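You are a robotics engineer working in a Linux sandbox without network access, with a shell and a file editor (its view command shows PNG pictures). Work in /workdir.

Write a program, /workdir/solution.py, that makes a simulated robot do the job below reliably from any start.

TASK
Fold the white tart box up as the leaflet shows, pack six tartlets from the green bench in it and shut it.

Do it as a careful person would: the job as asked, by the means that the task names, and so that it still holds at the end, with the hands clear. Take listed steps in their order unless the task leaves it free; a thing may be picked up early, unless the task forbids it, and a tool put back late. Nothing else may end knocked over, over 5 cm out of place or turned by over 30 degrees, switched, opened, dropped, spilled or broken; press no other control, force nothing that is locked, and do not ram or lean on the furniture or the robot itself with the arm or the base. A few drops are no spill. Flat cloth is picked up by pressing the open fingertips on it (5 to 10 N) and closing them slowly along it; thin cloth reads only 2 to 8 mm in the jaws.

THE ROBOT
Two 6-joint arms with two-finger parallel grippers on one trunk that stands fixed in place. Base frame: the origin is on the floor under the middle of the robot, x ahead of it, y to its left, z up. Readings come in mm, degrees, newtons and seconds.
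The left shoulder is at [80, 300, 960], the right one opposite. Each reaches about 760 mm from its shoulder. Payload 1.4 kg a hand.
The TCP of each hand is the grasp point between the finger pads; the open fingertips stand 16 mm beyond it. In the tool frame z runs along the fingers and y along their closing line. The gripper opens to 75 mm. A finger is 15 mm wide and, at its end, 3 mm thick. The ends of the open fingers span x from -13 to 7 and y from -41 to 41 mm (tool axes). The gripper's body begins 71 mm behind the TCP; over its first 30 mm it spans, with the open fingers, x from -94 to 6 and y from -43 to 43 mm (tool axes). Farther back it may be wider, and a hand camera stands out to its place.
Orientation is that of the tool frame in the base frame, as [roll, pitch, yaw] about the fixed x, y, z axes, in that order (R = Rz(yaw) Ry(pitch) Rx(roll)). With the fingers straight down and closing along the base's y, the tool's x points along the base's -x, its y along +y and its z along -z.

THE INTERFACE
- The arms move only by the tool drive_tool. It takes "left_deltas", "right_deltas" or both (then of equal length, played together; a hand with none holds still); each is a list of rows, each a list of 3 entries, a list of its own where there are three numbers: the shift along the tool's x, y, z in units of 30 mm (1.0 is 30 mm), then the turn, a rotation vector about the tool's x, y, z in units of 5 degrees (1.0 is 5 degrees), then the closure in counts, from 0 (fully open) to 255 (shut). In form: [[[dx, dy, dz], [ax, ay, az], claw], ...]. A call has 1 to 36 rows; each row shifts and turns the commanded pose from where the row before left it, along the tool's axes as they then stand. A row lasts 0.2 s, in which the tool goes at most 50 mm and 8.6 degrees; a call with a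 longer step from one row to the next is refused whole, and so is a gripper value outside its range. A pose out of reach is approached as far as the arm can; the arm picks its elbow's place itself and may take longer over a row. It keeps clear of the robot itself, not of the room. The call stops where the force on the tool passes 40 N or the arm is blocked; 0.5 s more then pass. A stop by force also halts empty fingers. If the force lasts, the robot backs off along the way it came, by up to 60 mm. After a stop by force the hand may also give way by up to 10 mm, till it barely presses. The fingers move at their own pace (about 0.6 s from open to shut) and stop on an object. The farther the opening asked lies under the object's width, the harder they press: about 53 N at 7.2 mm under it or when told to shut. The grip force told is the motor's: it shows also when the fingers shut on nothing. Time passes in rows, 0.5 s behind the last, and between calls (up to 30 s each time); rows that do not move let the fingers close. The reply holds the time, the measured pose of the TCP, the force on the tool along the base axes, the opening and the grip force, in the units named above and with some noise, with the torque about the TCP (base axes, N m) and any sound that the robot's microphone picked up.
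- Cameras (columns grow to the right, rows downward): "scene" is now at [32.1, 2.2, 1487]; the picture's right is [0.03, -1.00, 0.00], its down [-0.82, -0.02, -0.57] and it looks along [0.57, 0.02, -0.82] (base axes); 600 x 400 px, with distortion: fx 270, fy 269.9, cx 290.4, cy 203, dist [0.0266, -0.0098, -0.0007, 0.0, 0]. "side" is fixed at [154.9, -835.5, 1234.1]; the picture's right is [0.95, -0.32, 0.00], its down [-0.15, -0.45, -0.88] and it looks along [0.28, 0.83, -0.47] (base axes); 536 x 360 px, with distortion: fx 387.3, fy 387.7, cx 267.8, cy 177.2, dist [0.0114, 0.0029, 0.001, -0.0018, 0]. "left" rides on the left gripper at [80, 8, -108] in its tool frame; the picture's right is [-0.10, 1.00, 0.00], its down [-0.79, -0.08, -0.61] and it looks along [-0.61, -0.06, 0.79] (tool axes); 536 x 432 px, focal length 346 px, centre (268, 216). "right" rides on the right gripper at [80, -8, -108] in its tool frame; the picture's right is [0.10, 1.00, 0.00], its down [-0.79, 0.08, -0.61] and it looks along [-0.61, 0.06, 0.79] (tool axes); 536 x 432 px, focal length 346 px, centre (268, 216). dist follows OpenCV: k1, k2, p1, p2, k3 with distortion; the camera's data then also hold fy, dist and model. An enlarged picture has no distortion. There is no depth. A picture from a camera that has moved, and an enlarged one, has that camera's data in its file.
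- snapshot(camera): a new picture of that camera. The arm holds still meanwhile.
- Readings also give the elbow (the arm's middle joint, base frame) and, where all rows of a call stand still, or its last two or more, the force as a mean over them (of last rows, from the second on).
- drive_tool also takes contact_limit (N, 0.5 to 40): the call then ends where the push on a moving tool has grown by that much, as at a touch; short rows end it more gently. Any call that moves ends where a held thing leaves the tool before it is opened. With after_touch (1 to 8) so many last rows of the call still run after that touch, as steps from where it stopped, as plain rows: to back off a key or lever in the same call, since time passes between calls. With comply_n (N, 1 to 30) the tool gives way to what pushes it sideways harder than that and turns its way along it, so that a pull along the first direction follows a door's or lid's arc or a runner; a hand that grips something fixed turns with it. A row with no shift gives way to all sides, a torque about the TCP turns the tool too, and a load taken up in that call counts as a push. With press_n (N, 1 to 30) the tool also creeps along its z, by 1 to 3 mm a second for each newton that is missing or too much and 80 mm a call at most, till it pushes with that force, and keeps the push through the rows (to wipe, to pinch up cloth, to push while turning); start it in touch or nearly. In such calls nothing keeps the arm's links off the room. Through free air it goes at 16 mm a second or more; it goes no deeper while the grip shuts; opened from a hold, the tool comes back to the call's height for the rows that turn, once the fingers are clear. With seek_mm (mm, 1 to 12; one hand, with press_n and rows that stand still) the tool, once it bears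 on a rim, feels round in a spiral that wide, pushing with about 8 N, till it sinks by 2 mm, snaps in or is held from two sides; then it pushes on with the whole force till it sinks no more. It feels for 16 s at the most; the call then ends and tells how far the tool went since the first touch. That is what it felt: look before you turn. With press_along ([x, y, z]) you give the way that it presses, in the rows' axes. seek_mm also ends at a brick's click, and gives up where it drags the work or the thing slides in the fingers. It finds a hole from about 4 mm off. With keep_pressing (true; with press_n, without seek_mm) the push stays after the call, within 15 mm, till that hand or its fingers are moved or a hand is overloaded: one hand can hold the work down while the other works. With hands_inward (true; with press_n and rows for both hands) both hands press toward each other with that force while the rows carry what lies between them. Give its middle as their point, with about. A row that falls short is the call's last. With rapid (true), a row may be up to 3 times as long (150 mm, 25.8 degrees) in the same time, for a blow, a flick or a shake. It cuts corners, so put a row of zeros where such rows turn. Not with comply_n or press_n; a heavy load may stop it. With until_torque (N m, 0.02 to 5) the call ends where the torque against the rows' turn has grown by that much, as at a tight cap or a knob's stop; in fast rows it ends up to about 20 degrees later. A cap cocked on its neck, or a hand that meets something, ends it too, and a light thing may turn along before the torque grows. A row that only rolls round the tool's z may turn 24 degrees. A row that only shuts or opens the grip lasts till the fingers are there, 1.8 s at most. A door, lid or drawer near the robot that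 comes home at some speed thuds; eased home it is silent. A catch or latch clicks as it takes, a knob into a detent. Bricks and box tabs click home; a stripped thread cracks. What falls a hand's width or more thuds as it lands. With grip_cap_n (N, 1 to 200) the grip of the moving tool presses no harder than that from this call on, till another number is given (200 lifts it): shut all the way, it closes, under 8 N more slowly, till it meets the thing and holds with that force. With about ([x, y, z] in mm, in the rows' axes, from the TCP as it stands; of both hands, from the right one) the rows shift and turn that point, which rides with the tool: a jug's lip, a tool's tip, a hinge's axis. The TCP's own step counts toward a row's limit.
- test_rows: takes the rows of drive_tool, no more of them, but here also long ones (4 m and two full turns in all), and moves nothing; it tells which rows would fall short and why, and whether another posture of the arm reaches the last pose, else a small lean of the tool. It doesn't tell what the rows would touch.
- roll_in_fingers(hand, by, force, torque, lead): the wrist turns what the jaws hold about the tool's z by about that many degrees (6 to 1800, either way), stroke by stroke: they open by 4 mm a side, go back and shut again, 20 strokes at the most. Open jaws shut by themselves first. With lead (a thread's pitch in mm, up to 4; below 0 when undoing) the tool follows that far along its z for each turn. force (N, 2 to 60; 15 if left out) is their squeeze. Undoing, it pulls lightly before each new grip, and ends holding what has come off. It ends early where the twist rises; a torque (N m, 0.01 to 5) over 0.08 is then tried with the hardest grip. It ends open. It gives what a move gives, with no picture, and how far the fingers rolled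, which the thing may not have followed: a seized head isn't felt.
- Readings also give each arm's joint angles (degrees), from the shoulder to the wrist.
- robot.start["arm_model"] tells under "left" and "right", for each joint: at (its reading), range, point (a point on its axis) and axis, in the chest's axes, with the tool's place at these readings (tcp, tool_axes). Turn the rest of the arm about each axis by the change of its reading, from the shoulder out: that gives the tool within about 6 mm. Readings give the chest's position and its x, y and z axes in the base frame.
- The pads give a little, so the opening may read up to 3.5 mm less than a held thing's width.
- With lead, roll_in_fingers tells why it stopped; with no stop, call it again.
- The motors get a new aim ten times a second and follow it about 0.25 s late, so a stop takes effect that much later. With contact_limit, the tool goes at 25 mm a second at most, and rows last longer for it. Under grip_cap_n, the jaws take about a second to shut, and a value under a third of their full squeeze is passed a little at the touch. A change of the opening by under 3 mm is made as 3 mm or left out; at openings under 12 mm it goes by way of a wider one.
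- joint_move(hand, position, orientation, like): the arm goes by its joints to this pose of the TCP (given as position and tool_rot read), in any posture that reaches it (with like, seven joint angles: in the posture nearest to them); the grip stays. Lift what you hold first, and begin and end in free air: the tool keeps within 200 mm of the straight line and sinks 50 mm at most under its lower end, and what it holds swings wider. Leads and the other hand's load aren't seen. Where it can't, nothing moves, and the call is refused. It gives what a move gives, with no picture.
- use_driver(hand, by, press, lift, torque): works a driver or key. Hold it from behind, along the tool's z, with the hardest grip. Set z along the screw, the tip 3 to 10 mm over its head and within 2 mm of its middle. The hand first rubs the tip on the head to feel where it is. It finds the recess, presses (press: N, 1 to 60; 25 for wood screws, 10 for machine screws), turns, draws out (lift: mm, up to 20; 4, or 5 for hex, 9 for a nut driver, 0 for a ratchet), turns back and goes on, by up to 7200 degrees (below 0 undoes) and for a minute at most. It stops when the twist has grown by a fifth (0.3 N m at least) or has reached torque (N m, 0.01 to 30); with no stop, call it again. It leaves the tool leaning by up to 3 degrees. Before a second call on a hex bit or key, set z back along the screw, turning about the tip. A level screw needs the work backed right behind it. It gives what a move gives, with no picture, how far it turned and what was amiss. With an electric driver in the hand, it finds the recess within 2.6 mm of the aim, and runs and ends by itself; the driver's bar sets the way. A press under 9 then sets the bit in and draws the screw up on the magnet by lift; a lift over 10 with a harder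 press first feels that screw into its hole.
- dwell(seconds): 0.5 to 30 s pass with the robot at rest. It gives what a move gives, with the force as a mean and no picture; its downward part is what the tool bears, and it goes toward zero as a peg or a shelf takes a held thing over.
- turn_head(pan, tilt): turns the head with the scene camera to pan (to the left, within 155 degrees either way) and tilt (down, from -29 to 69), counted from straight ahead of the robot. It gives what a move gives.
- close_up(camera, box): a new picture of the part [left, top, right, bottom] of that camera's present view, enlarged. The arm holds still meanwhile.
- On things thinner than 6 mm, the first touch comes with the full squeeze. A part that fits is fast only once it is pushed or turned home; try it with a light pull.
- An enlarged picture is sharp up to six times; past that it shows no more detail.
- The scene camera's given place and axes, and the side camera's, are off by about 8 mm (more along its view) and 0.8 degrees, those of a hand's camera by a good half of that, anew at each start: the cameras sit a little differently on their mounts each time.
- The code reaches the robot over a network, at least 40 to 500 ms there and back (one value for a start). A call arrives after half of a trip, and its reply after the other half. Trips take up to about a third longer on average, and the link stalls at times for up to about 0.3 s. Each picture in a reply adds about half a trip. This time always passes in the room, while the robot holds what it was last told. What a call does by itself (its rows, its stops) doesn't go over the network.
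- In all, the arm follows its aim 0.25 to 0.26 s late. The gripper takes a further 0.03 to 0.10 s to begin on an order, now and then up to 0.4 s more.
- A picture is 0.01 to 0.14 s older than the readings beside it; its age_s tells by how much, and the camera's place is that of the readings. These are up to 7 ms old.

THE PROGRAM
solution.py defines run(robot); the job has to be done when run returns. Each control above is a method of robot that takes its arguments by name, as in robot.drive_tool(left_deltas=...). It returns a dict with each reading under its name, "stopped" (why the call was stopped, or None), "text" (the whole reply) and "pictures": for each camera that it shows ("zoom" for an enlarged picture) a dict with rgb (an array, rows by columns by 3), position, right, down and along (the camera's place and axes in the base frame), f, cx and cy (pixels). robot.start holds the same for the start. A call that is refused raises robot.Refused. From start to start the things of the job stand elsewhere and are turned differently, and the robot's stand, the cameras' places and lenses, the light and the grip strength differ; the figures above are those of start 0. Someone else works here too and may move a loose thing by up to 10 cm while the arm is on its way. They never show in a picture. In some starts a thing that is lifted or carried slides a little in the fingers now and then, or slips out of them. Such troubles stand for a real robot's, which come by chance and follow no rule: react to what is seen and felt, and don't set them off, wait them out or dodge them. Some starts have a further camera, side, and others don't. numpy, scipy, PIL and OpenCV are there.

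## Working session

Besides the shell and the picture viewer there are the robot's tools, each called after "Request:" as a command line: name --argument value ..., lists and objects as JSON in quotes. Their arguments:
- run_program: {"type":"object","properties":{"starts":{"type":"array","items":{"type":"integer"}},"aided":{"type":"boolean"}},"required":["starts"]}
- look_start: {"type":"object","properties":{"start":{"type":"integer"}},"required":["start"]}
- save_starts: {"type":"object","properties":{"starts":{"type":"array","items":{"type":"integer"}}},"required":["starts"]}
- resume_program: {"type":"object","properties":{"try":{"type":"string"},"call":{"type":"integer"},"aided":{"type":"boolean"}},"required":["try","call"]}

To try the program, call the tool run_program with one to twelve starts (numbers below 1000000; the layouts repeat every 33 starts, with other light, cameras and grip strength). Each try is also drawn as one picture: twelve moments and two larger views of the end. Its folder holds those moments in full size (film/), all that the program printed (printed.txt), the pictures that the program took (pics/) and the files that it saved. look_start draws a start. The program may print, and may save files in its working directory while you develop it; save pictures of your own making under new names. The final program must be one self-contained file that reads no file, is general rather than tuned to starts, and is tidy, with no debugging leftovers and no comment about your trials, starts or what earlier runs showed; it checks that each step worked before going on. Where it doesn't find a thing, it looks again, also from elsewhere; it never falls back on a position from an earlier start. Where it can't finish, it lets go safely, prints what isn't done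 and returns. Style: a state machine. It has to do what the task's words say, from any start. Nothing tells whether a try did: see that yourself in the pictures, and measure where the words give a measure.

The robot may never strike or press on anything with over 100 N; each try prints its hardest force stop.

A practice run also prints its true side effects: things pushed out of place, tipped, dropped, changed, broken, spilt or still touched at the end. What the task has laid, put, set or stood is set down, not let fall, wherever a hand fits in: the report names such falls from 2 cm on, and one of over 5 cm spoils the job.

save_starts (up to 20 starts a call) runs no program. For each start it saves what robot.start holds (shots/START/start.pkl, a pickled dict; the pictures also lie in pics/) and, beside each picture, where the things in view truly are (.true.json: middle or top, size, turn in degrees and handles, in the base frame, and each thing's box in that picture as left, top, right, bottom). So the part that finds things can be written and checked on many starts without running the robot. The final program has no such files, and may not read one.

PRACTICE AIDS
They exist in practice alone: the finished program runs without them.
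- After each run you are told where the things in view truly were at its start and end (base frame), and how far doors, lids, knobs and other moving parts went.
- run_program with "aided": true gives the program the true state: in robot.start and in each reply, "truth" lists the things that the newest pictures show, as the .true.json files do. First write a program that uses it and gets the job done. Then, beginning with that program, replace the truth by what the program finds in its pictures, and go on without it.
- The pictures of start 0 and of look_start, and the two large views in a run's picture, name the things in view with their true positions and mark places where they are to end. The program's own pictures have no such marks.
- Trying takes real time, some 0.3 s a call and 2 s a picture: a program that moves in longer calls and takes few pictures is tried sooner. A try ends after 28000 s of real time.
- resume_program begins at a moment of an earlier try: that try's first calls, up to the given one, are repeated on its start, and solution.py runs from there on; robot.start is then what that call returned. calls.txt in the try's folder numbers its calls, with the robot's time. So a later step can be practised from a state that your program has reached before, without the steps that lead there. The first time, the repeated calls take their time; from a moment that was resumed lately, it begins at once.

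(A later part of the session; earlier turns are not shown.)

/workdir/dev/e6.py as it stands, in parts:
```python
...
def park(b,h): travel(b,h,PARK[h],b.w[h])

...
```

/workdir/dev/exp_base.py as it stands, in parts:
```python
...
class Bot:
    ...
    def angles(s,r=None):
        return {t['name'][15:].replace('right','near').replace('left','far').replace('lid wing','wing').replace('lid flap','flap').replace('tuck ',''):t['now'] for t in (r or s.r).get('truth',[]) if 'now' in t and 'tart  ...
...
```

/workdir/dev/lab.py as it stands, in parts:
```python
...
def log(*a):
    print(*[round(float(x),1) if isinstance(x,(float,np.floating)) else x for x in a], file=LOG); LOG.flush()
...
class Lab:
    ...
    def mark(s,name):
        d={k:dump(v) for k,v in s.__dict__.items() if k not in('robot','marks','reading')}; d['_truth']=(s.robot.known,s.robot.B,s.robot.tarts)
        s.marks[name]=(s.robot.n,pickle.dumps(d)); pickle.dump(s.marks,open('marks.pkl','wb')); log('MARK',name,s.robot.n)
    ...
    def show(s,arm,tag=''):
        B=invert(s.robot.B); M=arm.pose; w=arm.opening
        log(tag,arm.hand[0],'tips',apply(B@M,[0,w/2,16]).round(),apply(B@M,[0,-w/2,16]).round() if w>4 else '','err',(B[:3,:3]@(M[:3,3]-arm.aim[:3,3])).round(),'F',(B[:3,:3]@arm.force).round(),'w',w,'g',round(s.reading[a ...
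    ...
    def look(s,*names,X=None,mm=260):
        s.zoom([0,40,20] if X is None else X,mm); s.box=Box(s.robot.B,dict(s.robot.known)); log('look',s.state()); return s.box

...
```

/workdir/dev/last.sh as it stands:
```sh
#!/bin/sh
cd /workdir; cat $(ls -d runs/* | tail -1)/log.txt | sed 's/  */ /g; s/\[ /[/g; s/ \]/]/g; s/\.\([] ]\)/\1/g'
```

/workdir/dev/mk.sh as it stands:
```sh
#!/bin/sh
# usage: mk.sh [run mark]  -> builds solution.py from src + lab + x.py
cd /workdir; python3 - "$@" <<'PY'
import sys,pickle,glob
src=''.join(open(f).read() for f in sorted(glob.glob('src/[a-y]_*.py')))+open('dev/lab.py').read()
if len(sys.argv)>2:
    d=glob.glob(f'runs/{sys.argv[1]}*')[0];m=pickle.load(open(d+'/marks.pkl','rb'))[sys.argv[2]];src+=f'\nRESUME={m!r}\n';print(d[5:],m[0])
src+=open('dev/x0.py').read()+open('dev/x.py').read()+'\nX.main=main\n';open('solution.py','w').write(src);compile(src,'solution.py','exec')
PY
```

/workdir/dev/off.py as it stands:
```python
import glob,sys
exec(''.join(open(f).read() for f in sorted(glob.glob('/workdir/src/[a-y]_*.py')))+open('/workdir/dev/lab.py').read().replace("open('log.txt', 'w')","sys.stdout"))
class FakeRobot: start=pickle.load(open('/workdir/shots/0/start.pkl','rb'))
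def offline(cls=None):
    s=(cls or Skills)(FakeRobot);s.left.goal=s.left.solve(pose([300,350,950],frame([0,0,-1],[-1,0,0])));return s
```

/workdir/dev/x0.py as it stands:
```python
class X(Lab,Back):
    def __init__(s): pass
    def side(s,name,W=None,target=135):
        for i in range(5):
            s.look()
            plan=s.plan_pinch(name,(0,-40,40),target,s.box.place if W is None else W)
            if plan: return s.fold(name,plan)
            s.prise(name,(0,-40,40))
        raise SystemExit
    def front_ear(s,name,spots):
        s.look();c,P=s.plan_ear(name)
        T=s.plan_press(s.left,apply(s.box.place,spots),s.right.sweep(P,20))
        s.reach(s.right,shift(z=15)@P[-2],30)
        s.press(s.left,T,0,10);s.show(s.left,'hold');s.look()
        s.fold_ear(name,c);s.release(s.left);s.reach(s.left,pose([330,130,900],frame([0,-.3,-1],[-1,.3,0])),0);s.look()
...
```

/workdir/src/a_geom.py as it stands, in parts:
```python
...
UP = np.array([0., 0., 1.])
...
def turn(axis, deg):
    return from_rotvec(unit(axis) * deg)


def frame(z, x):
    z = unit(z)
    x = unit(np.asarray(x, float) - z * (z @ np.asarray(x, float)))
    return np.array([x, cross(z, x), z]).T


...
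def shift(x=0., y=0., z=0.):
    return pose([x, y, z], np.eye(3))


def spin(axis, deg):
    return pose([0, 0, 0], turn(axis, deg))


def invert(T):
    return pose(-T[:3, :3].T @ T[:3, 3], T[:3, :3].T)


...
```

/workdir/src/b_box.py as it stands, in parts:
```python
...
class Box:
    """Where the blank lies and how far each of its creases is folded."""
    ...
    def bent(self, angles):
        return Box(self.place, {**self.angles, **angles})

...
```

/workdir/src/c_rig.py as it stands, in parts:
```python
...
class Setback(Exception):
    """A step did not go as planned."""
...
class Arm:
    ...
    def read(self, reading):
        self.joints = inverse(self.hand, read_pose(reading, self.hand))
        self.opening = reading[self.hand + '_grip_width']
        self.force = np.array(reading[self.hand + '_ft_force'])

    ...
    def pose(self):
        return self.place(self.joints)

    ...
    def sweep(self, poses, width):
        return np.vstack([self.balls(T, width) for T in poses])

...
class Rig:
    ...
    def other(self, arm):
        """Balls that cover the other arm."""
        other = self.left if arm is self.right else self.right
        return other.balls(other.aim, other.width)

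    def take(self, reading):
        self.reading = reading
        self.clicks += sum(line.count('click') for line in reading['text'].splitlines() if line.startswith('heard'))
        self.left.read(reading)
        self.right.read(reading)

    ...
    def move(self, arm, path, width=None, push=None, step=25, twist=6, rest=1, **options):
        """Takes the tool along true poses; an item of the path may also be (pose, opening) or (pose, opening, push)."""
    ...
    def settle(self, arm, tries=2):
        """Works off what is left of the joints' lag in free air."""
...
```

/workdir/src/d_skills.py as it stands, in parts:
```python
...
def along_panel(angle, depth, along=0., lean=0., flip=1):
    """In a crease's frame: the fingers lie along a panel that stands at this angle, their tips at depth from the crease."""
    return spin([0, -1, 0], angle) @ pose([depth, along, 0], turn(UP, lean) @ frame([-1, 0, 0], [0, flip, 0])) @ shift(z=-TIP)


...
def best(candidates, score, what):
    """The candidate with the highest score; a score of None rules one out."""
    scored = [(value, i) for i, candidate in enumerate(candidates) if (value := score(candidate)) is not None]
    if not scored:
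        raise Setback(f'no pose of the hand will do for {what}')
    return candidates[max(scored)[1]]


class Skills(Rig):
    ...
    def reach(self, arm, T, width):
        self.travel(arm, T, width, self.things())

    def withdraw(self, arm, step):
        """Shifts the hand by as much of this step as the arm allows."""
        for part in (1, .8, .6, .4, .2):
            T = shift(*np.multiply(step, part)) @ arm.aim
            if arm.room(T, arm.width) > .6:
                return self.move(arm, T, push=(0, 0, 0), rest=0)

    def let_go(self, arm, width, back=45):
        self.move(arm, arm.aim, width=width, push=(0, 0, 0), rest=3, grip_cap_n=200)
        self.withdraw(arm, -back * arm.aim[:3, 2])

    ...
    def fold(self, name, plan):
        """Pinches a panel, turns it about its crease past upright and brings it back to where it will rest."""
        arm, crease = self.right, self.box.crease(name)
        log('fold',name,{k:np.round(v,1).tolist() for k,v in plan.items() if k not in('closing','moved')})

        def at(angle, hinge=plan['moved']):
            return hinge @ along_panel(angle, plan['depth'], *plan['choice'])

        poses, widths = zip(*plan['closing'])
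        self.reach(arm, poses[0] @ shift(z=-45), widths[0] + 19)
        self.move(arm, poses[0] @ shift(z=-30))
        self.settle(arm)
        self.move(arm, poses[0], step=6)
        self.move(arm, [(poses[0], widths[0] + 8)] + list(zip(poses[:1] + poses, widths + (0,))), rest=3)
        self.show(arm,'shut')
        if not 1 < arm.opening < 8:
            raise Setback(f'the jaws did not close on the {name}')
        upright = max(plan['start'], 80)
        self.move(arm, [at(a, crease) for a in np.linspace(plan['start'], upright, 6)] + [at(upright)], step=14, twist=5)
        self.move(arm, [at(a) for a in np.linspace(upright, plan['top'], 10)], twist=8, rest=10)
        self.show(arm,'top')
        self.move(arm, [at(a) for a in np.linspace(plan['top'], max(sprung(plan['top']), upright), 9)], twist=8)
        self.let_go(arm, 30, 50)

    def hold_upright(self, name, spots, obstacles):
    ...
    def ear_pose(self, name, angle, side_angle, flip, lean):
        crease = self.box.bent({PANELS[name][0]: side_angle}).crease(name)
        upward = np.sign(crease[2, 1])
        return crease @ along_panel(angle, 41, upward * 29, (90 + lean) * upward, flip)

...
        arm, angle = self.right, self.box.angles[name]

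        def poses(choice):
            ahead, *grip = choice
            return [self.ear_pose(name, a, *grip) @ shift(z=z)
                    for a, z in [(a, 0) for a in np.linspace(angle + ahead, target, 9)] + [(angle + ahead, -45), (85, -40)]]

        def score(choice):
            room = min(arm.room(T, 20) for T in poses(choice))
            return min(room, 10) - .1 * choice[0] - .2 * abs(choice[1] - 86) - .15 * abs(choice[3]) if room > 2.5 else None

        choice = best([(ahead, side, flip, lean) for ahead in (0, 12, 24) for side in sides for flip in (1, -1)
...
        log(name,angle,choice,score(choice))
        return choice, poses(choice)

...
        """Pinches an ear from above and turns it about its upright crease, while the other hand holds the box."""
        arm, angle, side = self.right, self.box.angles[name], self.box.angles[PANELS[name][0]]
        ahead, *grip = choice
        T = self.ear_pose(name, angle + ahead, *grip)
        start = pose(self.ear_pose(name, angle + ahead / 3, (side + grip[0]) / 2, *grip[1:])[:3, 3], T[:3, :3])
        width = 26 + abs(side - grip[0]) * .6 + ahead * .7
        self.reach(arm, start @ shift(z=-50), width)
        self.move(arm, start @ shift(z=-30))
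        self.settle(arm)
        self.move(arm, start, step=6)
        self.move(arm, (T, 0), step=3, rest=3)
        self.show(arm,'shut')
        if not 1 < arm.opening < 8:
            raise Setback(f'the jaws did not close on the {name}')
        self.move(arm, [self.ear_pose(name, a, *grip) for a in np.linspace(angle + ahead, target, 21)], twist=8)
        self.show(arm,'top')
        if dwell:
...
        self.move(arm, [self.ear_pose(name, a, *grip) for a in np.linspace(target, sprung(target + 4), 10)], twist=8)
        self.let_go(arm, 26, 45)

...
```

```bash
cd /workdir; cat > src/e_back.py <<'E'


class Back(Skills):
    def plan_grip(self, arm, walls, obstacles):
        """A pose in which the jaws pinch one of these walls of the tray, the hand leaning away to the front."""
        def place(choice):
            wall, along, lean, flip = choice
            crease = self.box.crease(wall)
            back = np.sign(crease[:3, 1] @ self.box.place[:3, 1])
            return crease @ along_panel(90, 30, back * along, -back * lean, flip)

        def score(choice):
            T = place(choice)
            room = min(arm.room(T, 3, obstacles), arm.room(T @ shift(z=-55), 24), arm.room(shift(z=35) @ T, 24))
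            return min(room, 12) - .03 * choice[2] if room > 3 else None

        choice = best([(wall, along, lean, flip) for wall in walls for along in (-20, -35) for lean in (20, 30, 40, 50)
                       for flip in (1, -1)], score, 'holding the tray')
        log('grip', choice, score(choice))
        return place(choice)

    def grip(self, arm, T, what, width=24, clear=40):
        """Comes down on an upright wall and pinches it."""
        self.reach(arm, shift(z=clear + 10) @ T, width)
        self.move(arm, shift(z=clear - 5) @ T)
        self.settle(arm)
        self.move(arm, T, step=7)
        self.move(arm, T, width=0, rest=4)
        if not 1 < arm.opening < 13:
            raise Setback(f'the jaws did not close on the {what}')

    def ungrip(self, arm, width=24):
        self.move(arm, arm.aim, width=width, push=(0, 0, 0), rest=3, grip_cap_n=200)
        self.withdraw(arm, 50 * UP)

    def raise_back(self):
        """Rolls the tray over its back crease while the lid lies on the bench, and sets it down again."""
        arm, hinge = self.right, self.box.crease('back wall')

        def poses(choice, angles):
            grip = self.box.crease('front wall') @ shift(z=3) @ shift(x=-3, z=-3) @ along_panel(90, 32, *choice)
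            return [hinge @ spin([0, 1, 0], a) @ invert(hinge) @ grip for a in angles]

        def score(choice):
            room = min(arm.room(T, 9, self.other(arm)) for T in poses(choice, range(0, 91, 15)))
            return min(room, 12) - .1 * abs(choice[1]) - .05 * abs(choice[0]) if room > 3 else None

        choice = best([(a, lean, flip) for a in (0, -30, 30) for lean in (0, -15, 15) for flip in (1, -1)], score, 'raising the back wall')
        log('back', choice, score(choice))
        self.grip(arm, poses(choice, [0])[0], 'front wall', 30)
        self.move(arm, poses(choice, np.linspace(0, 45, 10)), step=14, twist=5); self.show(arm, '45'); self.look()
        self.move(arm, poses(choice, np.linspace(45, 90, 10)), step=14, twist=5); self.show(arm, '90'); self.look()
        self.take(self.robot.dwell(seconds=20))
        self.move(arm, poses(choice, np.linspace(90, 0, 19)), step=14, twist=5); self.show(arm, '0')
        self.ungrip(arm, 30)
E
python3 - <<'E'
import re
p='/workdir/src/d_skills.py';t=open(p).read()
t=t.replace("def plan_ear(self, name, target=150, sides=(78, 86)):\n        arm, angle = self.right, self.box.angles[name]","def plan_ear(self, name, target=150, sides=(78, 86), leans=(0, -12, 12)):\n        arm, angle = self.right, self.box.angles[name]")
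t=t.replace("for lean in (0, -12, 12)], score, 'folding the ' + name)","for lean in leans], score, 'folding the ' + name)")
t=t.replace("def fold_ear(self, name, choice, target=150):","def fold_ear(self, name, choice, target=150, dwell=0):")
t=t.replace("        self.show(arm,'top')\n        self.move(arm, [self.ear_pose(name, a, *grip) for a in np.linspace(target,","        self.show(arm,'top')\n        if dwell:\n            self.take(self.robot.dwell(seconds=dwell))\n        self.move(arm, [self.ear_pose(name, a, *grip) for a in np.linspace(target,")
open(p,'w').write(t)
p='/workdir/dev/x0.py';t=open(p).read()
t=t.replace("class X(Lab,Skills)","class X(Lab,Back)")
t+='''    def back_ear(s,name,wall):
        s.look();c,P=s.plan_ear(name,155,(90,))
        T=s.plan_grip(s.left,[wall],s.right.sweep(P,10))
        s.reach(s.right,shift(y=-60,z=50)@P[-2],30)
        s.grip(s.left,T,wall);s.show(s.left,'hold');s.look()
        s.fold_ear(name,c,155,15);s.reach(s.right,shift(y=-60,z=50)@P[-2],30);s.ungrip(s.left);s.look()
'''
open(p,'w').write(t)
E
cat > dev/x.py <<'E'
def main(s):
    s.watch=('near side','far side','near back ear','far back ear','back wall','lid','flap');s.dec=0
    L=s.left
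    s.ungrip(L,26)
    s.back_ear('far back ear','near side')
    s.back_ear('near back ear','far side')
    s.reach(L,pose([330,130,900],frame([0,-.3,-1],[-1,.3,0])),0);s.look();s.mark('ears')
    s.raise_back();s.look();s.mark('back')
E
dev/mk.sh 067 locked
```

```text
067_start0 189
```

Request:
resume_program --try "067_start0" --call 189 --aided true

```text
start 0: the program ran to its end; ended at 382 s after 3 calls; force stops 0; side effects: none; picture: runs/068_start0/film.png
truly, at the start (base frame, mm): white tart box middle [441.0, -94.0, 751.0], turned 165.0 degrees; tartlet middle [388.0, 171.0, 760.0], turned -89.0 degrees; white tart box inside top [441.0, -96.0, 753.0], turned 165.0 degrees; tartlet middle [389.0, 295.0, 760.0], turned -41.0 degrees; tartlet middle [580.0, 150.0, 760.0], turned 87.0 degrees; tartlet middle [463.0, 152.0, 760.0], turned -25.0 degrees; tartlet middle [619.0, 256.0, 760.0], turned 123.0 degrees; tartlet middle [482.0, 294.0, 760.0], turned 22.0 degrees; white tart box right side middle [317.0, -60.0, 751.0], turned to 0.0 degrees (shut 90.0, open 0.0); white tart box right back ear middle [290.0, -160.0, 751.0], turned to 0.0 degrees (shut 90.0, open 0.0); white tart box right front ear middle [345.0, 41.0, 751.0], turned to -0.0 degrees (shut 90.0, open 0.0); white tart box back wall middle [414.0, -194.0, 751.0], turned to -0.0 degrees (shut 90.0, open 0.0); white tart box right lid wing middle [273.0, -261.0, 751.0], turned to 0.0 degrees (shut 90.0, open 0.0); white tart box front wall middle [468.0, 6.0, 751.0], turned to -0.0 degrees (shut 90.0, open 0.0); white tart box wall top middle [476.0, 33.0, 751.0], turned to -0.0 degrees (shut 90.0, open 0.0); white tart box inner wall middle [483.0, 59.0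, 751.0], turned to -0.0 degrees (shut 90.0, open 0.0)
truly, at the end (base frame, mm): white tart box middle [366.0, -211.0, 752.0], turned 179.0 degrees; white tart box inside top [365.0, -212.0, 753.0], turned 179.0 degrees; tartlet middle [389.0, 295.0, 760.0], turned -41.0 degrees; tartlet middle [580.0, 150.0, 760.0], turned 87.0 degrees; tartlet middle [619.0, 256.0, 760.0], turned 123.0 degrees; tartlet middle [482.0, 294.0, 760.0], turned 22.0 degrees; white tart box wall top middle [367.0, -135.0, 801.0], turned to 79.7 degrees (shut 90.0, open 0.0); white tart box right front ear middle [292.0, -133.0, 777.0], turned to 89.6 degrees (shut 90.0, open 0.0); white tart box inner wall middle [367.0, -139.0, 778.0], turned to 99.3 degrees (shut 90.0, open 0.0); white tart box front wall middle [367.0, -131.0, 776.0], turned to 89.5 degrees (shut 90.0, open 0.0); white tart box right side middle [261.0, -208.0, 776.0], turned to 88.9 degrees (shut 90.0, open 0.0); white tart box left side middle [470.0, -213.0, 776.0], turned to 88.9 degrees (shut 90.0, open 0.0); white tart box right back ear middle [258.0, -312.0, 776.0], turned to -0.9 degrees (shut 90.0, open 0.0); white tart box back wall middle [363.0, -315.0, 752.0], turned to -0.1 degrees (shut 90.0, open 0.0); white tart box left back ear middle [472.0, -316.0, 776.0], turned to -9.4 degrees (shut 90.0, open 0.0); tart box leaflet middle [749.0, -90.0, 883.0], turned -90.0 degrees
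truly, parts that move: white tart box right side turns from 90 (shut) to 0 (open) degrees: 0 at the start, 0 to 88.9 on the way, 88.9 at the end; white tart box right back ear turns from 90 (shut) to 0 (open) degrees: 0 at the start, -0.9 to 0 on the way, -0.9 at the end; white tart box right front ear turns from 90 (shut) to 0 (open) degrees: -0 at the start, -0 to 90 on the way, 89.6 at the end; white tart box back wall turns from 90 (shut) to 0 (open) degrees: -0 at the start, -1 to -0 on the way, -0.1 at the end; white tart box right lid wing turns from 90 (shut) to 0 (open) degrees: 0 at the start, 0 to 0 on the way, 0 at the end; white tart box front wall turns from 90 (shut) to 0 (open) degrees: -0 at the start, -0 to 90.7 on the way, 89.5 at the end; white tart box wall top turns from 90 (shut) to 0 (open) degrees: -0 at the start, -0 to 81.6 on the way, 79.7 at the end; white tart box inner wall turns from 90 (shut) to 0 (open) degrees: -0 at the start, -0 to 123.7 on the way, 99.3 at the end
```

```bash
cd /workdir; dev/last.sh
```

```text
look box[366 -211] y179 t0 ns=89 fs=89 fbe=-9
far back ear -9.4 (0, 90, -1, 0) 9.2
grip ('near side', -35, 30, -1) 11.1
FAILED Setback('there is no clear way for the hand') ['main:1006', 'back_ear:999', 'reach:552', 'travel:495']
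```

```bash
cd /workdir; python3 - <<'E'
p='/workdir/dev/x0.py';t=open(p).read()
t=t.replace("        s.reach(s.right,shift(y=-60,z=50)@P[-2],30)\n        s.grip","        s.park();s.reach(s.right,shift(y=-60,z=50)@P[0],30)\n        s.grip")
t=t.replace("s.fold_ear(name,c,155,15);s.reach(s.right,shift(y=-60,z=50)@P[-2],30);","s.fold_ear(name,c,155,15);")
t+='''    def park(s): s.reach(s.left,pose([330,130,900],frame([0,-.3,-1],[-1,.3,0])),s.left.width)
'''
open(p,'w').write(t)
E
dev/mk.sh 067 locked
```

```text
067_start0 189
```

Request:
resume_program --try "067_start0" --call 189 --aided true

```text
start 0: the program ran to its end; ended at 507 s after 53 calls; force stops 0; side effects: none; picture: runs/069_start0/film.png
truly, at the start (base frame, mm): white tart box middle [441.0, -94.0, 751.0], turned 165.0 degrees; tartlet middle [388.0, 171.0, 760.0], turned -89.0 degrees; white tart box inside top [441.0, -96.0, 753.0], turned 165.0 degrees; tartlet middle [389.0, 295.0, 760.0], turned -41.0 degrees; tartlet middle [580.0, 150.0, 760.0], turned 87.0 degrees; tartlet middle [463.0, 152.0, 760.0], turned -25.0 degrees; tartlet middle [619.0, 256.0, 760.0], turned 123.0 degrees; tartlet middle [482.0, 294.0, 760.0], turned 22.0 degrees; white tart box right side middle [317.0, -60.0, 751.0], turned to 0.0 degrees (shut 90.0, open 0.0); white tart box right back ear middle [290.0, -160.0, 751.0], turned to 0.0 degrees (shut 90.0, open 0.0); white tart box right front ear middle [345.0, 41.0, 751.0], turned to -0.0 degrees (shut 90.0, open 0.0); white tart box back wall middle [414.0, -194.0, 751.0], turned to -0.0 degrees (shut 90.0, open 0.0); white tart box right lid wing middle [273.0, -261.0, 751.0], turned to 0.0 degrees (shut 90.0, open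 0.0); white tart box front wall middle [468.0, 6.0, 751.0], turned to -0.0 degrees (shut 90.0, open 0.0); white tart box wall top middle [476.0, 33.0, 751.0], turned to -0.0 degrees (shut 90.0, open 0.0); white tart box inner wall middle [483.0, 59.0, 751.0], turned to -0.0 degrees (shut 90.0, open 0.0)
truly, at the end (base frame, mm): white tart box middle [365.0, -211.0, 752.0], turned -180.0 degrees; tartlet middle [388.0, 171.0, 760.0], turned -89.0 degrees; white tart box inside top [365.0, -212.0, 753.0], turned -180.0 degrees; tartlet middle [389.0, 295.0, 760.0], turned -41.0 degrees; tartlet middle [580.0, 150.0, 760.0], turned 87.0 degrees; tartlet middle [463.0, 152.0, 760.0], turned -25.0 degrees; tartlet middle [482.0, 294.0, 760.0], turned 22.0 degrees; white tart box right back ear middle [289.0, -288.0, 776.0], turned to 88.2 degrees (shut 90.0, open 0.0); white tart box back wall middle [365.0, -314.0, 752.0], turned to -0.1 degrees (shut 90.0, open 0.0); white tart box right side middle [261.0, -211.0, 776.0], turned to 90.4 degrees (shut 90.0, open 0.0); white tart box left back ear middle [442.0, -287.0, 776.0], turned to 87.5 degrees (shut 90.0, open 0.0); white tart box lid middle [366.0, -413.0, 751.0], turned to 0.1 degrees (shut 90.0, open 0.0); white tart box right front ear middle [290.0, -135.0, 776.0], turned to 89.6 degrees (shut 90.0, open 0.0); white tart box wall top middle [364.0, -135.0, 801.0], turned to 79.6 degrees (shut 90.0, open 0.0); white tart box right lid wing middle [248.0, -417.0, 752.0], turned to 0.0 degrees (shut 90.0, open 0.0); white tart box inner wall middle [364.0, -138.0, 778.0], turned to 99.4 degrees (shut 90.0, open 0.0)
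truly, parts that move: white tart box right side turns from 90 (shut) to 0 (open) degrees: 0 at the start, 0 to 90.4 on the way, 90.4 at the end; white tart box right back ear turns from 90 (shut) to 0 (open) degrees: 0 at the start, -0.9 to 155.6 on the way, 88.2 at the end; white tart box right front ear turns from 90 (shut) to 0 (open) degrees: -0 at the start, -0 to 89.6 on the way, 89.6 at the end; white tart box back wall turns from 90 (shut) to 0 (open) degrees: -0 at the start, -0.3 to -0 on the way, -0.1 at the end; white tart box right lid wing turns from 90 (shut) to 0 (open) degrees: 0 at the start, 0 to 0 on the way, 0 at the end; white tart box front wall turns from 90 (shut) to 0 (open) degrees: -0 at the start, -0 to 89.6 on the way, 89.5 at the end; white tart box wall top turns from 90 (shut) to 0 (open) degrees: -0 at the start, -0 to 81.4 on the way, 79.6 at the end; white tart box inner wall turns from 90 (shut) to 0 (open) degrees: -0 at the start, -0 to 99.4 on the way, 99.4 at the end
```

```bash
cd /workdir; dev/last.sh
```

```text
look box[366 -211] y179 t0 ns=89 fs=89 fbe=-9
far back ear -9.4 (0, 90, -1, 0) 9.2
grip ('near side', -35, 30, -1) 11.1
hold l tips [103 -35 26] err [1 -0 -6] F [2 -4 3] w 2.2 g 52 box[366 -209] y180 t0 ns=90 fs=89 fbe=-9
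look box[366 -209] y180 t0 ns=90 fs=89 fbe=-9
shut r tips [-112 117 31] err [-3 1 0] F [-3 -1 2] w 2.2 g 53 box[366 -209] y180 t0 ns=90 fs=90 fbe=-10
top r tips [-90 42 31] err [-4 2 1] F [-10 0 -2] w 2.2 g 54 box[366 -209] y181 t0 ns=90 fs=90 fbe=154
look box[366 -211] y180 t0 ns=90 fs=90 fbe=88
look box[366 -211] y180 t0 ns=90 fs=90 fbe=88
near back ear -0.9 (0, 90, -1, 0) 9.2
grip ('far side', -35, 50, 1) 10.5
hold l tips [-106 -31 33] err [-0 3 1] F [-1 -0 5] w 1.9 g 53 box[365 -211] y181 t0 ns=90 fs=90 fbe=88
look box[365 -211] y181 t0 ns=90 fs=90 fbe=88
shut r tips [102 114 32] err [-1 -2 2] F [-0 0 5] w 1.9 g 53 box[365 -212] y181 t0 ns=90 fs=90 fbe=88
top r tips [88 41 32] err [1 0 2] F [-4 0 1] w 1.9 g 54 box[365 -210] y180 t0 ns=90 nbe=154 fs=90 fbe=88
look box[365 -211] y180 t0 ns=90 nbe=88 fs=90 fbe=88
look box[365 -211] y180 t0 ns=90 nbe=88 fs=90 fbe=88
MARK ears 242
FAILED Setback('no pose of the hand will do for raising the back wall') ['main:1010', 'raise_back:905', 'best:534']
```

```bash
cd /workdir; cat > dev/t.py <<'E'
exec(open('/workdir/dev/off.py').read())
s=offline(Back);s.box=Box(pose([367,-212,750],turn(UP,180)),{'near side':90,'far side':90,'near front ear':90,'far front ear':90,'inner wall':90,'wall top':90,'front wall':90})
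L,R=s.left,s.right;hinge=s.box.crease('back wall')
for a in(0,-50,50):
 for lean in(-40,-30,-15,0,15,30,40):
  for flip in(1,-1):
    grip=s.box.crease('front wall') @ shift(x=-3) @ along_panel(90, 32, a,lean,flip)
    P=[hinge @ spin([0, 1, 0], k) @ invert(hinge) @ grip for k in range(0,91,15)]
    r=[round(R.room(T,9)) for T in P]
    if min(r)>-5: print(a,lean,flip,r,P[-1][:3,3].round())
E
python3 dev/t.py
```

```text
-50 40 1 [26, 36, 33, 32, 32, 15, -2] [ 407. -335.  906.]
```

```bash
cd /workdir; cat > dev/t.py <<'E'
exec(open('/workdir/dev/off.py').read())
s=offline(Back);s.box=Box(pose([367,-212,750],turn(UP,180)),{'near side':90,'far side':90,'near front ear':90,'far front ear':90,'inner wall':90,'wall top':90,'front wall':90})
L,R=s.left,s.right;hinge=s.box.crease('back wall')
for sh in(60,120,150):
 for wall,a in(('front wall',0),('front wall',-40),('far side',0),('near side',0)):
  for lean in(-40,-30,-15,0,15,30,40):
   for flip in(1,-1):
    grip=s.box.crease(wall) @ shift(x=-3) @ along_panel(90, 32, a,lean,flip)
    P=[shift(y=sh*k/90)@hinge @ spin([0, 1, 0], k) @ invert(hinge) @ grip for k in range(0,91,15)]
    r=[round(R.room(T,9)) for T in P]
    if min(r)>2: print(sh,wall,a,lean,flip,r,P[-1][:3,3].round())
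E
python3 dev/t.py
```

```text
60 far side 0 30 1 [6, 15, 23, 31, 33, 27, 14] [ 467. -277.  838.]
60 far side 0 40 -1 [10, 21, 28, 32, 33, 25, 12] [ 467. -275.  841.]
60 near side 0 -15 -1 [3, 16, 29, 32, 34, 20, 4] [ 266. -278.  835.]
120 far side 0 15 1 [15, 21, 26, 32, 35, 20, 4] [ 467. -218.  835.]
120 far side 0 30 1 [6, 14, 20, 26, 33, 35, 17] [ 467. -217.  838.]
120 far side 0 30 -1 [20, 26, 31, 34, 36, 28, 17] [ 467. -217.  838.]
120 far side 0 40 -1 [10, 19, 26, 31, 34, 33, 25] [ 467. -215.  841.]
120 near side 0 -40 1 [14, 34, 34, 34, 34, 32, 22] [ 266. -215.  841.]
120 near side 0 -30 1 [25, 34, 34, 34, 32, 28, 7] [ 266. -217.  838.]
120 near side 0 -15 -1 [3, 14, 25, 29, 31, 20, 4] [ 266. -218.  835.]
150 far side 0 15 1 [15, 20, 25, 30, 35, 20, 4] [ 467. -188.  835.]
150 far side 0 15 -1 [31, 34, 36, 38, 33, 25, 7] [ 467. -188.  835.]
150 far side 0 30 1 [6, 13, 19, 24, 29, 35, 17] [ 467. -187.  838.]
150 far side 0 30 -1 [20, 26, 30, 34, 38, 33, 25] [ 467. -187.  838.]
150 far side 0 40 -1 [10, 19, 25, 30, 35, 37, 31] [ 467. -185.  841.]
150 near side 0 -40 1 [14, 34, 34, 34, 34, 31, 28] [ 266. -185.  841.]
150 near side 0 -30 1 [25, 34, 34, 34, 33, 29, 23] [ 266. -187.  838.]
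150 near side 0 -15 -1 [3, 12, 22, 28, 29, 20, 4] [ 266. -188.  835.]
```

```bash
cd /workdir; python3 - <<'E'
p='/workdir/src/e_back.py';t=open(p).read()
i=t.index("    def raise_back")
t=t[:i]+'''    def raise_back(self):
        """Rolls the tray over its back crease while the lid lies on the bench, and sets it down again."""
        arm, hinge = self.right, self.box.crease('back wall')

        def poses(choice, angles):
            slide, wall, *grip = choice
            T = self.box.crease(wall) @ along_panel(90, 28, 0, *grip)
            return [hinge @ shift(-slide * a / 90) @ spin([0, 1, 0], a) @ invert(hinge) @ T for a in angles]

        def score(choice):
            room = min(arm.room(T, 9, self.other(arm)) for T in poses(choice, range(0, 91, 15)))
            return min(room, 12) - .1 * abs(choice[2]) - .02 * choice[0] if room > 3 else None

        choice = best([(slide, wall, lean, flip) for slide in (60, 120) for wall in ('near side', 'far side')
                       for lean in (-30, -15, 15, 30) for flip in (1, -1)], score, 'raising the back wall')
        log('back', choice, score(choice))
        self.grip(arm, poses(choice, [0])[0], choice[1])
        self.move(arm, poses(choice, np.linspace(0, 45, 10)), step=14, twist=5); self.show(arm, '45'); self.look()
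        self.move(arm, poses(choice, np.linspace(45, 90, 10)), step=14, twist=5); self.show(arm, '90'); self.look()
        self.take(self.robot.dwell(seconds=20))
        self.move(arm, poses(choice, np.linspace(90, 0, 19)), step=14, twist=5); self.show(arm, '0')
        self.ungrip(arm)
'''
open(p,'w').write(t)
E
cat > dev/x.py <<'E'
def main(s):
    s.watch=('near side','far side','near back ear','far back ear','back wall','lid','flap');s.dec=0
    s.raise_back();s.look();s.mark('back')
E
dev/mk.sh 069 ears
```

```text
069_start0 242
```

Request:
resume_program --try "069_start0" --call 242 --aided true

```text
start 0: the program ran to its end; ended at 554 s after 15 calls; force stops 0; side effects: none; picture: runs/070_start0/film.png
truly, at the start (base frame, mm): white tart box middle [441.0, -94.0, 751.0], turned 165.0 degrees; tartlet middle [388.0, 171.0, 760.0], turned -89.0 degrees; white tart box inside top [441.0, -96.0, 753.0], turned 165.0 degrees; tartlet middle [389.0, 295.0, 760.0], turned -41.0 degrees; tartlet middle [580.0, 150.0, 760.0], turned 87.0 degrees; tartlet middle [463.0, 152.0, 760.0], turned -25.0 degrees; tartlet middle [619.0, 256.0, 760.0], turned 123.0 degrees; tartlet middle [482.0, 294.0, 760.0], turned 22.0 degrees; white tart box right side middle [317.0, -60.0, 751.0], turned to 0.0 degrees (shut 90.0, open 0.0); white tart box right back ear middle [290.0, -160.0, 751.0], turned to 0.0 degrees (shut 90.0, open 0.0); white tart box right front ear middle [345.0, 41.0, 751.0], turned to -0.0 degrees (shut 90.0, open 0.0); white tart box back wall middle [414.0, -194.0, 751.0], turned to -0.0 degrees (shut 90.0, open 0.0); white tart box right lid wing middle [273.0, -261.0, 751.0], turned to 0.0 degrees (shut 90.0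, open 0.0); white tart box front wall middle [468.0, 6.0, 751.0], turned to -0.0 degrees (shut 90.0, open 0.0); white tart box wall top middle [476.0, 33.0, 751.0], turned to -0.0 degrees (shut 90.0, open 0.0); white tart box inner wall middle [483.0, 59.0, 751.0], turned to -0.0 degrees (shut 90.0, open 0.0)
truly, at the end (base frame, mm): white tart box middle [366.0, -167.0, 751.0], turned -179.0 degrees; tartlet middle [388.0, 171.0, 760.0], turned -89.0 degrees; white tart box inside top [366.0, -169.0, 753.0], turned -179.0 degrees; tartlet middle [389.0, 295.0, 760.0], turned -41.0 degrees; tartlet middle [580.0, 150.0, 760.0], turned 87.0 degrees; tartlet middle [463.0, 152.0, 760.0], turned -25.0 degrees; tartlet middle [482.0, 294.0, 760.0], turned 22.0 degrees; white tart box left side middle [470.0, -165.0, 776.0], turned to 90.7 degrees (shut 90.0, open 0.0); white tart box left front ear middle [439.0, -89.0, 776.0], turned to 89.6 degrees (shut 90.0, open 0.0); white tart box left back ear middle [444.0, -242.0, 776.0], turned to 88.9 degrees (shut 90.0, open 0.0); white tart box wall top middle [365.0, -91.0, 801.0], turned to 79.6 degrees (shut 90.0, open 0.0); white tart box inner wall middle [365.0, -95.0, 778.0], turned to 99.4 degrees (shut 90.0, open 0.0); white tart box front wall middle [365.0, -88.0, 776.0], turned to 89.5 degrees (shut 90.0, open 0.0); white tart box back wall middle [368.0, -267.0, 765.0], turned to 32.6 degrees (shut 90.0, open 0.0); white tart box left lid wing middle [488.0, -350.0, 819.0], turned to 0.8 degrees (shut 90.0, open 0.0); white tart box right front ear middle [290.0, -93.0, 776.0], turned to 89.6 degrees (shut 90.0, open 0.0)
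truly, parts that move: white tart box right side turns from 90 (shut) to 0 (open) degrees: 0 at the start, 0 to 90.4 on the way, 90.4 at the end; white tart box right back ear turns from 90 (shut) to 0 (open) degrees: 0 at the start, -0.9 to 155.6 on the way, 88.8 at the end; white tart box right front ear turns from 90 (shut) to 0 (open) degrees: -0 at the start, -0 to 89.6 on the way, 89.6 at the end; white tart box back wall turns from 90 (shut) to 0 (open) degrees: -0 at the start, -0.3 to 75 on the way, 32.6 at the end; white tart box right lid wing turns from 90 (shut) to 0 (open) degrees: 0 at the start, 0 to 0 on the way, 0 at the end; white tart box front wall turns from 90 (shut) to 0 (open) degrees: -0 at the start, -0 to 89.6 on the way, 89.5 at the end; white tart box wall top turns from 90 (shut) to 0 (open) degrees: -0 at the start, -0 to 81.4 on the way, 79.6 at the end; white tart box inner wall turns from 90 (shut) to 0 (open) degrees: -0 at the start, -0 to 99.4 on the way, 99.4 at the end
```

```bash
cd /workdir; dev/last.sh
```

```text
back (120, 'far side', 30, -1) 6.6
 ~moved [2 22] drive_tool ['raise_back:910']
45 r tips [-104 20 84] err [-3 14 7] F [-10 -2 3] w 2.2 g 52 box[367 -187] y179 t40 ns=90 nbe=88 bw=36 fs=91 fbe=88
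look box[367 -187] y179 t40 ns=90 nbe=88 bw=36 fs=91 fbe=88
 ~moved [1 19] drive_tool ['raise_back:911']
90 r tips [-102 35 100] err [-1 5 -2] F [9 -4 0] w 2.2 g 53 box[368 -168] y180 t88 ns=90 nbe=88 bw=74 fs=91 fbe=89 l=12
look box[367 -168] y180 t88 ns=90 nbe=88 bw=74 fs=91 fbe=89 l=12
0 r tips [-102 -0 36] err [-2 -4 7] F [12 10 4] w 2.2 g 53 box[370 -166] y181 t0 ns=90 nbe=89 bw=33 fs=91 fbe=89 l=10
look box[366 -167] y181 t0 ns=90 nbe=89 bw=33 fs=91 fbe=89 l=10
MARK back 257
```

```bash
cd /workdir; cat > dev/t.py <<'E'
exec(open('/workdir/dev/off.py').read())
s=offline(Back)
A={'near side':90,'far side':90,'near front ear':90,'far front ear':90,'inner wall':90,'wall top':90,'front wall':90,'back wall':48,'lid':3}
L,R=s.left,s.right
def wp(box,name,a,lean,b,l):
    c=box.bent({'back wall':b,'lid':l}).crease(name); up=np.sign(c[2,1])
    return c@along_panel(a,26,up*35,up*lean,1 if (c@along_panel(0,26,up*35,up*lean,1))[:3,0]@c[:3,0]<0 else -1)
for W in((367,-212,180),(400,-150,180),(420,-170,160)):
  box=Box(pose([*W[:2],750],turn(UP,W[2])),A);print(W)
  for name in('far wing','near wing'):
    for lean in(60,75,90):
      print(name,lean,'start',[round(R.room(wp(box,name,a,lean,48,3),10)) for a in(0,20)],'|',*[(b+l,[round(R.room(wp(box,name,a,lean,b,l),5)) for a in(0,40,80,120,140,160)]) for b,l in((48,3),(70,10),(85,15))])
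E
python3 dev/t.py
```

```text
(367, -212, 180)
far wing 60 start [-133, -111] | (51, [-133, -76, 8, -8, -30, -54]) (80, [-108, -70, 5, 12, -13, -39]) (100, [-108, -87, -12, 27, 0, -29])
far wing 75 start [-94, -78] | (51, [-94, -51, 5, -18, -41, -57]) (80, [-64, -35, 11, 6, -18, -43]) (100, [-64, -47, 2, 21, -2, -28])
far wing 90 start [-45, -37] | (51, [-45, -16, -1, -31, -54, -47]) (80, [1, 7, 14, -2, -24, -48]) (100, [1, 5, 13, 15, -6, -29])
near wing 60 start [-6, -22] | (51, [-6, -62, 2, 14, 5, -3]) (80, [-25, 6, 26, 13, 7, 2]) (100, [-27, 7, 16, 4, 0, -2])
near wing 75 start [5, -22] | (51, [6, -53, -13, 13, 9, 4]) (80, [-33, -12, 25, 20, 16, 14]) (100, [-35, 22, 21, 15, 13, 11])
near wing 90 start [1, -22] | (51, [1, -47, -27, 10, 11, 12]) (80, [-39, -27, 21, 25, 25, 25]) (100, [-40, 11, 24, 25, 25, 25])
(400, -150, 180)
far wing 60 start [-148, -130] | (51, [-148, -98, 3, 3, -17, -39]) (80, [-137, -111, -29, 20, -4, -29]) (100, [-148, -138, -69, 18, 7, -21])
far wing 75 start [-104, -91] | (51, [-104, -67, 5, -7, -28, -52]) (80, [-91, -71, -1, 14, -8, -33]) (100, [-105, -96, -44, 15, 5, -20])
far wing 90 start [-49, -43] | (51, [-49, -30, 3, -19, -42, -59]) (80, [-37, -26, 9, 7, -15, -38]) (100, [-53, -47, -4, 10, 1, -21])
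near wing 60 start [-14, -57] | (51, [-14, -28, 21, 15, 5, -3]) (80, [-50, 20, 24, 8, 1, -3]) (100, [-16, 12, 9, -6, -10, -11])
near wing 75 start [-14, -46] | (51, [-14, -45, 7, 18, 13, 8]) (80, [-56, 6, 27, 18, 14, 12]) (100, [-22, 23, 17, 8, 6, 5])
near wing 90 start [-15, -39] | (51, [-15, -59, -9, 19, 19, 19]) (80, [-61, -7, 27, 27, 27, 27]) (100, [-27, 19, 23, 22, 21, 21])
(420, -170, 160)
far wing 60 start [-88, -78] | (51, [-88, -53, 14, 19, 1, -21]) (80, [-101, -95, -31, 27, 14, -10]) (100, [-130, -139, -90, 0, 23, -1])
far wing 75 start [-38, -31] | (51, [-38, -5, 20, 10, -11, -34]) (80, [-55, -51, 1, 26, 8, -15]) (100, [-90, -97, -59, 4, 17, -2])
far wing 90 start [16, 17] | (51, [16, 19, 25, -2, -25, -49]) (80, [8, 9, 16, 22, 1, -21]) (100, [-43, -46, -12, 6, 10, -6])
near wing 60 start [-53, -4] | (51, [-53, 15, 36, 21, 15, 9]) (80, [6, 23, 16, 5, 2, 1]) (100, [15, 15, -4, -16, -16, -13])
near wing 75 start [-41, -37] | (51, [-41, -3, 27, 28, 25, 22]) (80, [-9, 33, 25, 18, 16, 16]) (100, [7, 18, 8, 1, 0, 2])
near wing 90 start [-35, -59] | (51, [-35, -29, 20, 16, 16, 17]) (80, [-23, 24, 31, 31, 31, 31]) (100, [-2, 19, 18, 17, 17, 17])
```

```bash
cd /workdir; python3 - <<'E'
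p='/workdir/src/e_back.py';t=open(p).read()
t=t.replace("arm, hinge = self.right, self.box.crease('back wall')\n","arm, box = self.right, self.box\n        hinge = box.crease('back wall')\n")
t=t.replace("T = self.box.crease(wall) @ along_panel(90, 28, 0, *grip)","T = box.crease(wall) @ along_panel(90, 28, 0, *grip)")
t=t.replace("hinge @ shift(-slide * a / 90) @","hinge @ shift(-slide * a / 90, 0, -min(a / 8, 4)) @")
open(p,'w').write(t)
E
cat > dev/x.py <<'E'
def main(s):
    s.watch=('near back ear','far back ear','back wall','lid','flap');s.dec=1
    name='far back ear';R=s.right
    s.ungrip(s.left,26)
    s.look();c,P=s.plan_ear(name,155,(90,))
    T=s.plan_grip(s.left,['near side'],s.right.sweep(P,10))
    s.park();s.reach(s.right,shift(y=-60,z=50)@P[0],30)
    s.grip(s.left,T,'');s.look()
    for n in (0,1,1,2,4):
        if n==0: s.fold_ear(name,c,140,0)
        else:
            grip=c[1:];at=lambda a:s.ear_pose(name,a,*grip)
            s.move(R,at(s.box.angles[name]),width=26);s.move(R,R.aim,width=0,rest=3);s.move(R,[at(a) for a in np.linspace(s.box.angles[name],140,8)])
            for _ in range(n): s.take(s.robot.dwell(seconds=30))
            s.show(R,'top');s.move(R,[at(a) for a in np.linspace(140,82,8)]);s.let_go(R,30,45)
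        s.look()
    s.take(s.robot.dwell(seconds=30));s.take(s.robot.dwell(seconds=30));s.look()
E
dev/mk.sh 067 locked
```

```text
067_start0 189
```

Request:
resume_program --try "067_start0" --call 189 --aided true

```text
start 0: the program ran to its end; ended at 788 s after 62 calls; force stops 0; side effects: tart box right side is still touched; picture: runs/071_start0/film.png
truly, at the start (base frame, mm): white tart box middle [441.0, -94.0, 751.0], turned 165.0 degrees; tartlet middle [388.0, 171.0, 760.0], turned -89.0 degrees; white tart box inside top [441.0, -96.0, 753.0], turned 165.0 degrees; tartlet middle [389.0, 295.0, 760.0], turned -41.0 degrees; tartlet middle [580.0, 150.0, 760.0], turned 87.0 degrees; tartlet middle [463.0, 152.0, 760.0], turned -25.0 degrees; tartlet middle [619.0, 256.0, 760.0], turned 123.0 degrees; tartlet middle [482.0, 294.0, 760.0], turned 22.0 degrees; white tart box right side middle [317.0, -60.0, 751.0], turned to 0.0 degrees (shut 90.0, open 0.0); white tart box right back ear middle [290.0, -160.0, 751.0], turned to 0.0 degrees (shut 90.0, open 0.0); white tart box right front ear middle [345.0, 41.0, 751.0], turned to -0.0 degrees (shut 90.0, open 0.0); white tart box back wall middle [414.0, -194.0, 751.0], turned to -0.0 degrees (shut 90.0, open 0.0); white tart box right lid wing middle [273.0, -261.0, 751.0], turned to 0.0 degrees (shut 90.0, open 0.0); white tart box front wall middle [468.0, 6.0, 751.0], turned to -0.0 degrees (shut 90.0, open 0.0); white tart box wall top middle [476.0, 33.0, 751.0], turned to -0.0 degrees (shut 90.0, open 0.0); white tart box inner wall middle [483.0, 59.0, 751.0], turned to -0.0 degrees (shut 90.0, open 0.0)
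truly, at the end (base frame, mm): white tart box middle [369.0, -215.0, 754.0], turned -180.0 degrees; white tart box inside top [369.0, -217.0, 755.0], turned -180.0 degrees; tartlet middle [389.0, 295.0, 760.0], turned -41.0 degrees; tartlet middle [580.0, 150.0, 760.0], turned 87.0 degrees; tartlet middle [463.0, 152.0, 760.0], turned -25.0 degrees; tartlet middle [619.0, 256.0, 760.0], turned 123.0 degrees; tartlet middle [482.0, 294.0, 760.0], turned 22.0 degrees; white tart box right front ear middle [294.0, -139.0, 776.0], turned to 89.6 degrees (shut 90.0, open 0.0); white tart box right side middle [265.0, -215.0, 775.0], turned to 90.6 degrees (shut 90.0, open 0.0); white tart box left back ear middle [446.0, -294.0, 781.0], turned to 82.7 degrees (shut 90.0, open 0.0); white tart box wall top middle [367.0, -139.0, 803.0], turned to 79.5 degrees (shut 90.0, open 0.0); white tart box inner wall middle [368.0, -143.0, 780.0], turned to 99.5 degrees (shut 90.0, open 0.0); white tart box front wall middle [368.0, -136.0, 778.0], turned to 89.5 degrees (shut 90.0, open 0.0); white tart box left side middle [473.0, -214.0, 781.0], turned to 88.8 degrees (shut 90.0, open 0.0); white tart box back wall middle [369.0, -319.0, 754.0], turned to -0.0 degrees (shut 90.0, open 0.0); white tart box right back ear middle [265.0, -319.0, 775.0], turned to -0.8 degrees (shut 90.0, open 0.0)
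truly, parts that move: white tart box right side turns from 90 (shut) to 0 (open) degrees: 0 at the start, 0 to 90.6 on the way, 90.6 at the end; white tart box right back ear turns from 90 (shut) to 0 (open) degrees: 0 at the start, -0.9 to 0 on the way, -0.8 at the end; white tart box right front ear turns from 90 (shut) to 0 (open) degrees: -0 at the start, -0 to 89.6 on the way, 89.6 at the end; white tart box back wall turns from 90 (shut) to 0 (open) degrees: -0 at the start, -0.4 to -0 on the way, -0 at the end; white tart box right lid wing turns from 90 (shut) to 0 (open) degrees: 0 at the start, 0 to 0 on the way, 0 at the end; white tart box front wall turns from 90 (shut) to 0 (open) degrees: -0 at the start, -0 to 89.6 on the way, 89.5 at the end; white tart box wall top turns from 90 (shut) to 0 (open) degrees: -0 at the start, -0 to 81.4 on the way, 79.5 at the end; white tart box inner wall turns from 90 (shut) to 0 (open) degrees: -0 at the start, -0 to 99.5 on the way, 99.5 at the end
```

```bash
cd /workdir; dev/last.sh
```

```text
look box[366 -211] y179 t0 fbe=-9.4
far back ear -9.4 (0, 90, -1, 0) 9.2
grip ('near side', -35, 30, -1) 11.1
look box[367 -210] y180 t0 fbe=-9.4
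shut r tips [-112 117 30] err [-2 0 -1] F [-2 0 2] w 2.2 g 53 box[367 -210] y180 t0 fbe=-9.1
top r tips [-82 46 30] err [-4 1 -0] F [-9 0 -0] w 2.2 g 53 box[367 -209] y180 t0 fbe=140.0
look box[367 -210] y180 t0 fbe=73.0
top r tips [-78 43 30] err [0 0 -0] F [-3 -0 -0] w 2.2 g 53 box[367 -211] y180 t0 fbe=140.0
look box[368 -211] y180 t1 fbe=82.9
top r tips [-78 43 28] err [0 -0 -3] F [-5 -1 -1] w 2.2 g 53 box[368 -212] y180 t1 fbe=140.0
look box[368 -212] y180 t1 fbe=82.8
top r tips [-79 43 31] err [-0 1 1] F [-4 -0 -2] w 2.2 g 53 box[368 -214] y180 t1 fbe=139.9
look box[369 -213] y180 t1 fbe=82.6
top r tips [-79 44 31] err [-1 2 1] F [-1 0 -1] w 2.2 g 54 box[369 -215] y180 t1 fbe=140.5
look box[369 -215] y180 t2 fbe=82.7
look box[369 -215] y180 t2 fbe=82.7
```

```bash
cd /workdir; cat > dev/t.py <<'E'
exec(open('/workdir/dev/off.py').read())
s=offline(Back)
A={'near side':90,'far side':90,'near front ear':90,'far front ear':90,'inner wall':90,'wall top':90,'front wall':90,'back wall':48,'lid':3}
L,R=s.left,s.right
def wp(c,a,lean):
    up=np.sign(c[2,1])
    return c@along_panel(a,26,up*35,up*lean,up)
import itertools
for W in[(x,y,w) for w in(180,165,150,135,120) for x,y in((375,-215),(420,-215),(420,-130))]:
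  box=Box(pose([*W[:2],750],turn(UP,W[2])),A);out=[]
  for name in('far wing','near wing'):
    C={i:box.bent({'back wall':min(i,85),'lid':max(i-85,0)}).crease(name) for i in(35,52,65,80,95,110)}
    res=[]
    for lean in(50,60,75,90):
      a0=[a for a in(0,15,30,45,60) if R.room(wp(C[52],a,lean),30)>3]
      if not a0: continue
      top=max(((max([a for a in range(100,165,5) if R.room(wp(C[i],a,lean),3)>2],default=0),-abs(i-52),i) for i in C))
      res.append((top[0],-a0[0],lean,top[2]))
    out.append(sorted(res)[::-1][:2])
  print(W,*out)
E
time python3 dev/t.py
```

```text
(375, -215, 180) [] [(160, 0, 75, 52)]
(420, -215, 180) [] []
(420, -130, 180) [] [(140, -60, 60, 52), (130, -45, 50, 52)]
(375, -215, 165) [(150, 0, 90, 110), (150, -60, 75, 110)] [(160, -60, 60, 52), (150, -45, 50, 52)]
(420, -215, 165) [(145, -60, 90, 110)] [(155, -60, 60, 52), (140, -45, 50, 52)]
(420, -130, 165) [(160, -60, 75, 110), (150, 0, 90, 95)] [(160, -30, 60, 52), (160, -45, 75, 52)]
(375, -215, 150) [(160, 0, 90, 110), (160, -30, 75, 110)] [(160, -30, 60, 52), (160, -30, 50, 52)]
(420, -215, 150) [(160, 0, 90, 110), (160, -45, 75, 110)] [(160, -30, 60, 52), (160, -30, 50, 52)]
(420, -130, 150) [(160, 0, 90, 95), (160, 0, 75, 80)] [(160, -15, 75, 52), (160, -30, 90, 52)]
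(375, -215, 135) [(160, 0, 90, 95), (160, 0, 75, 80)] [(160, -15, 75, 52), (160, -30, 60, 52)]
(420, -215, 135) [(160, 0, 90, 95), (160, 0, 75, 80)] [(160, -15, 90, 52), (160, -15, 75, 52)]
(420, -130, 135) [(160, 0, 90, 65), (160, 0, 75, 52)] [(160, 0, 90, 52), (160, -15, 75, 52)]
(375, -215, 120) [(160, 0, 90, 65), (160, 0, 75, 52)] [(160, 0, 90, 52), (160, -15, 75, 52)]
(420, -215, 120) [(160, 0, 90, 65), (160, 0, 75, 52)] [(160, 0, 90, 52), (160, -15, 75, 52)]
(420, -130, 120) [(160, 0, 90, 52), (160, 0, 75, 52)] [(160, 0, 90, 52), (160, -15, 75, 52)]
real	0m2.818s
user	0m2.645s
sys	0m0.118s
```

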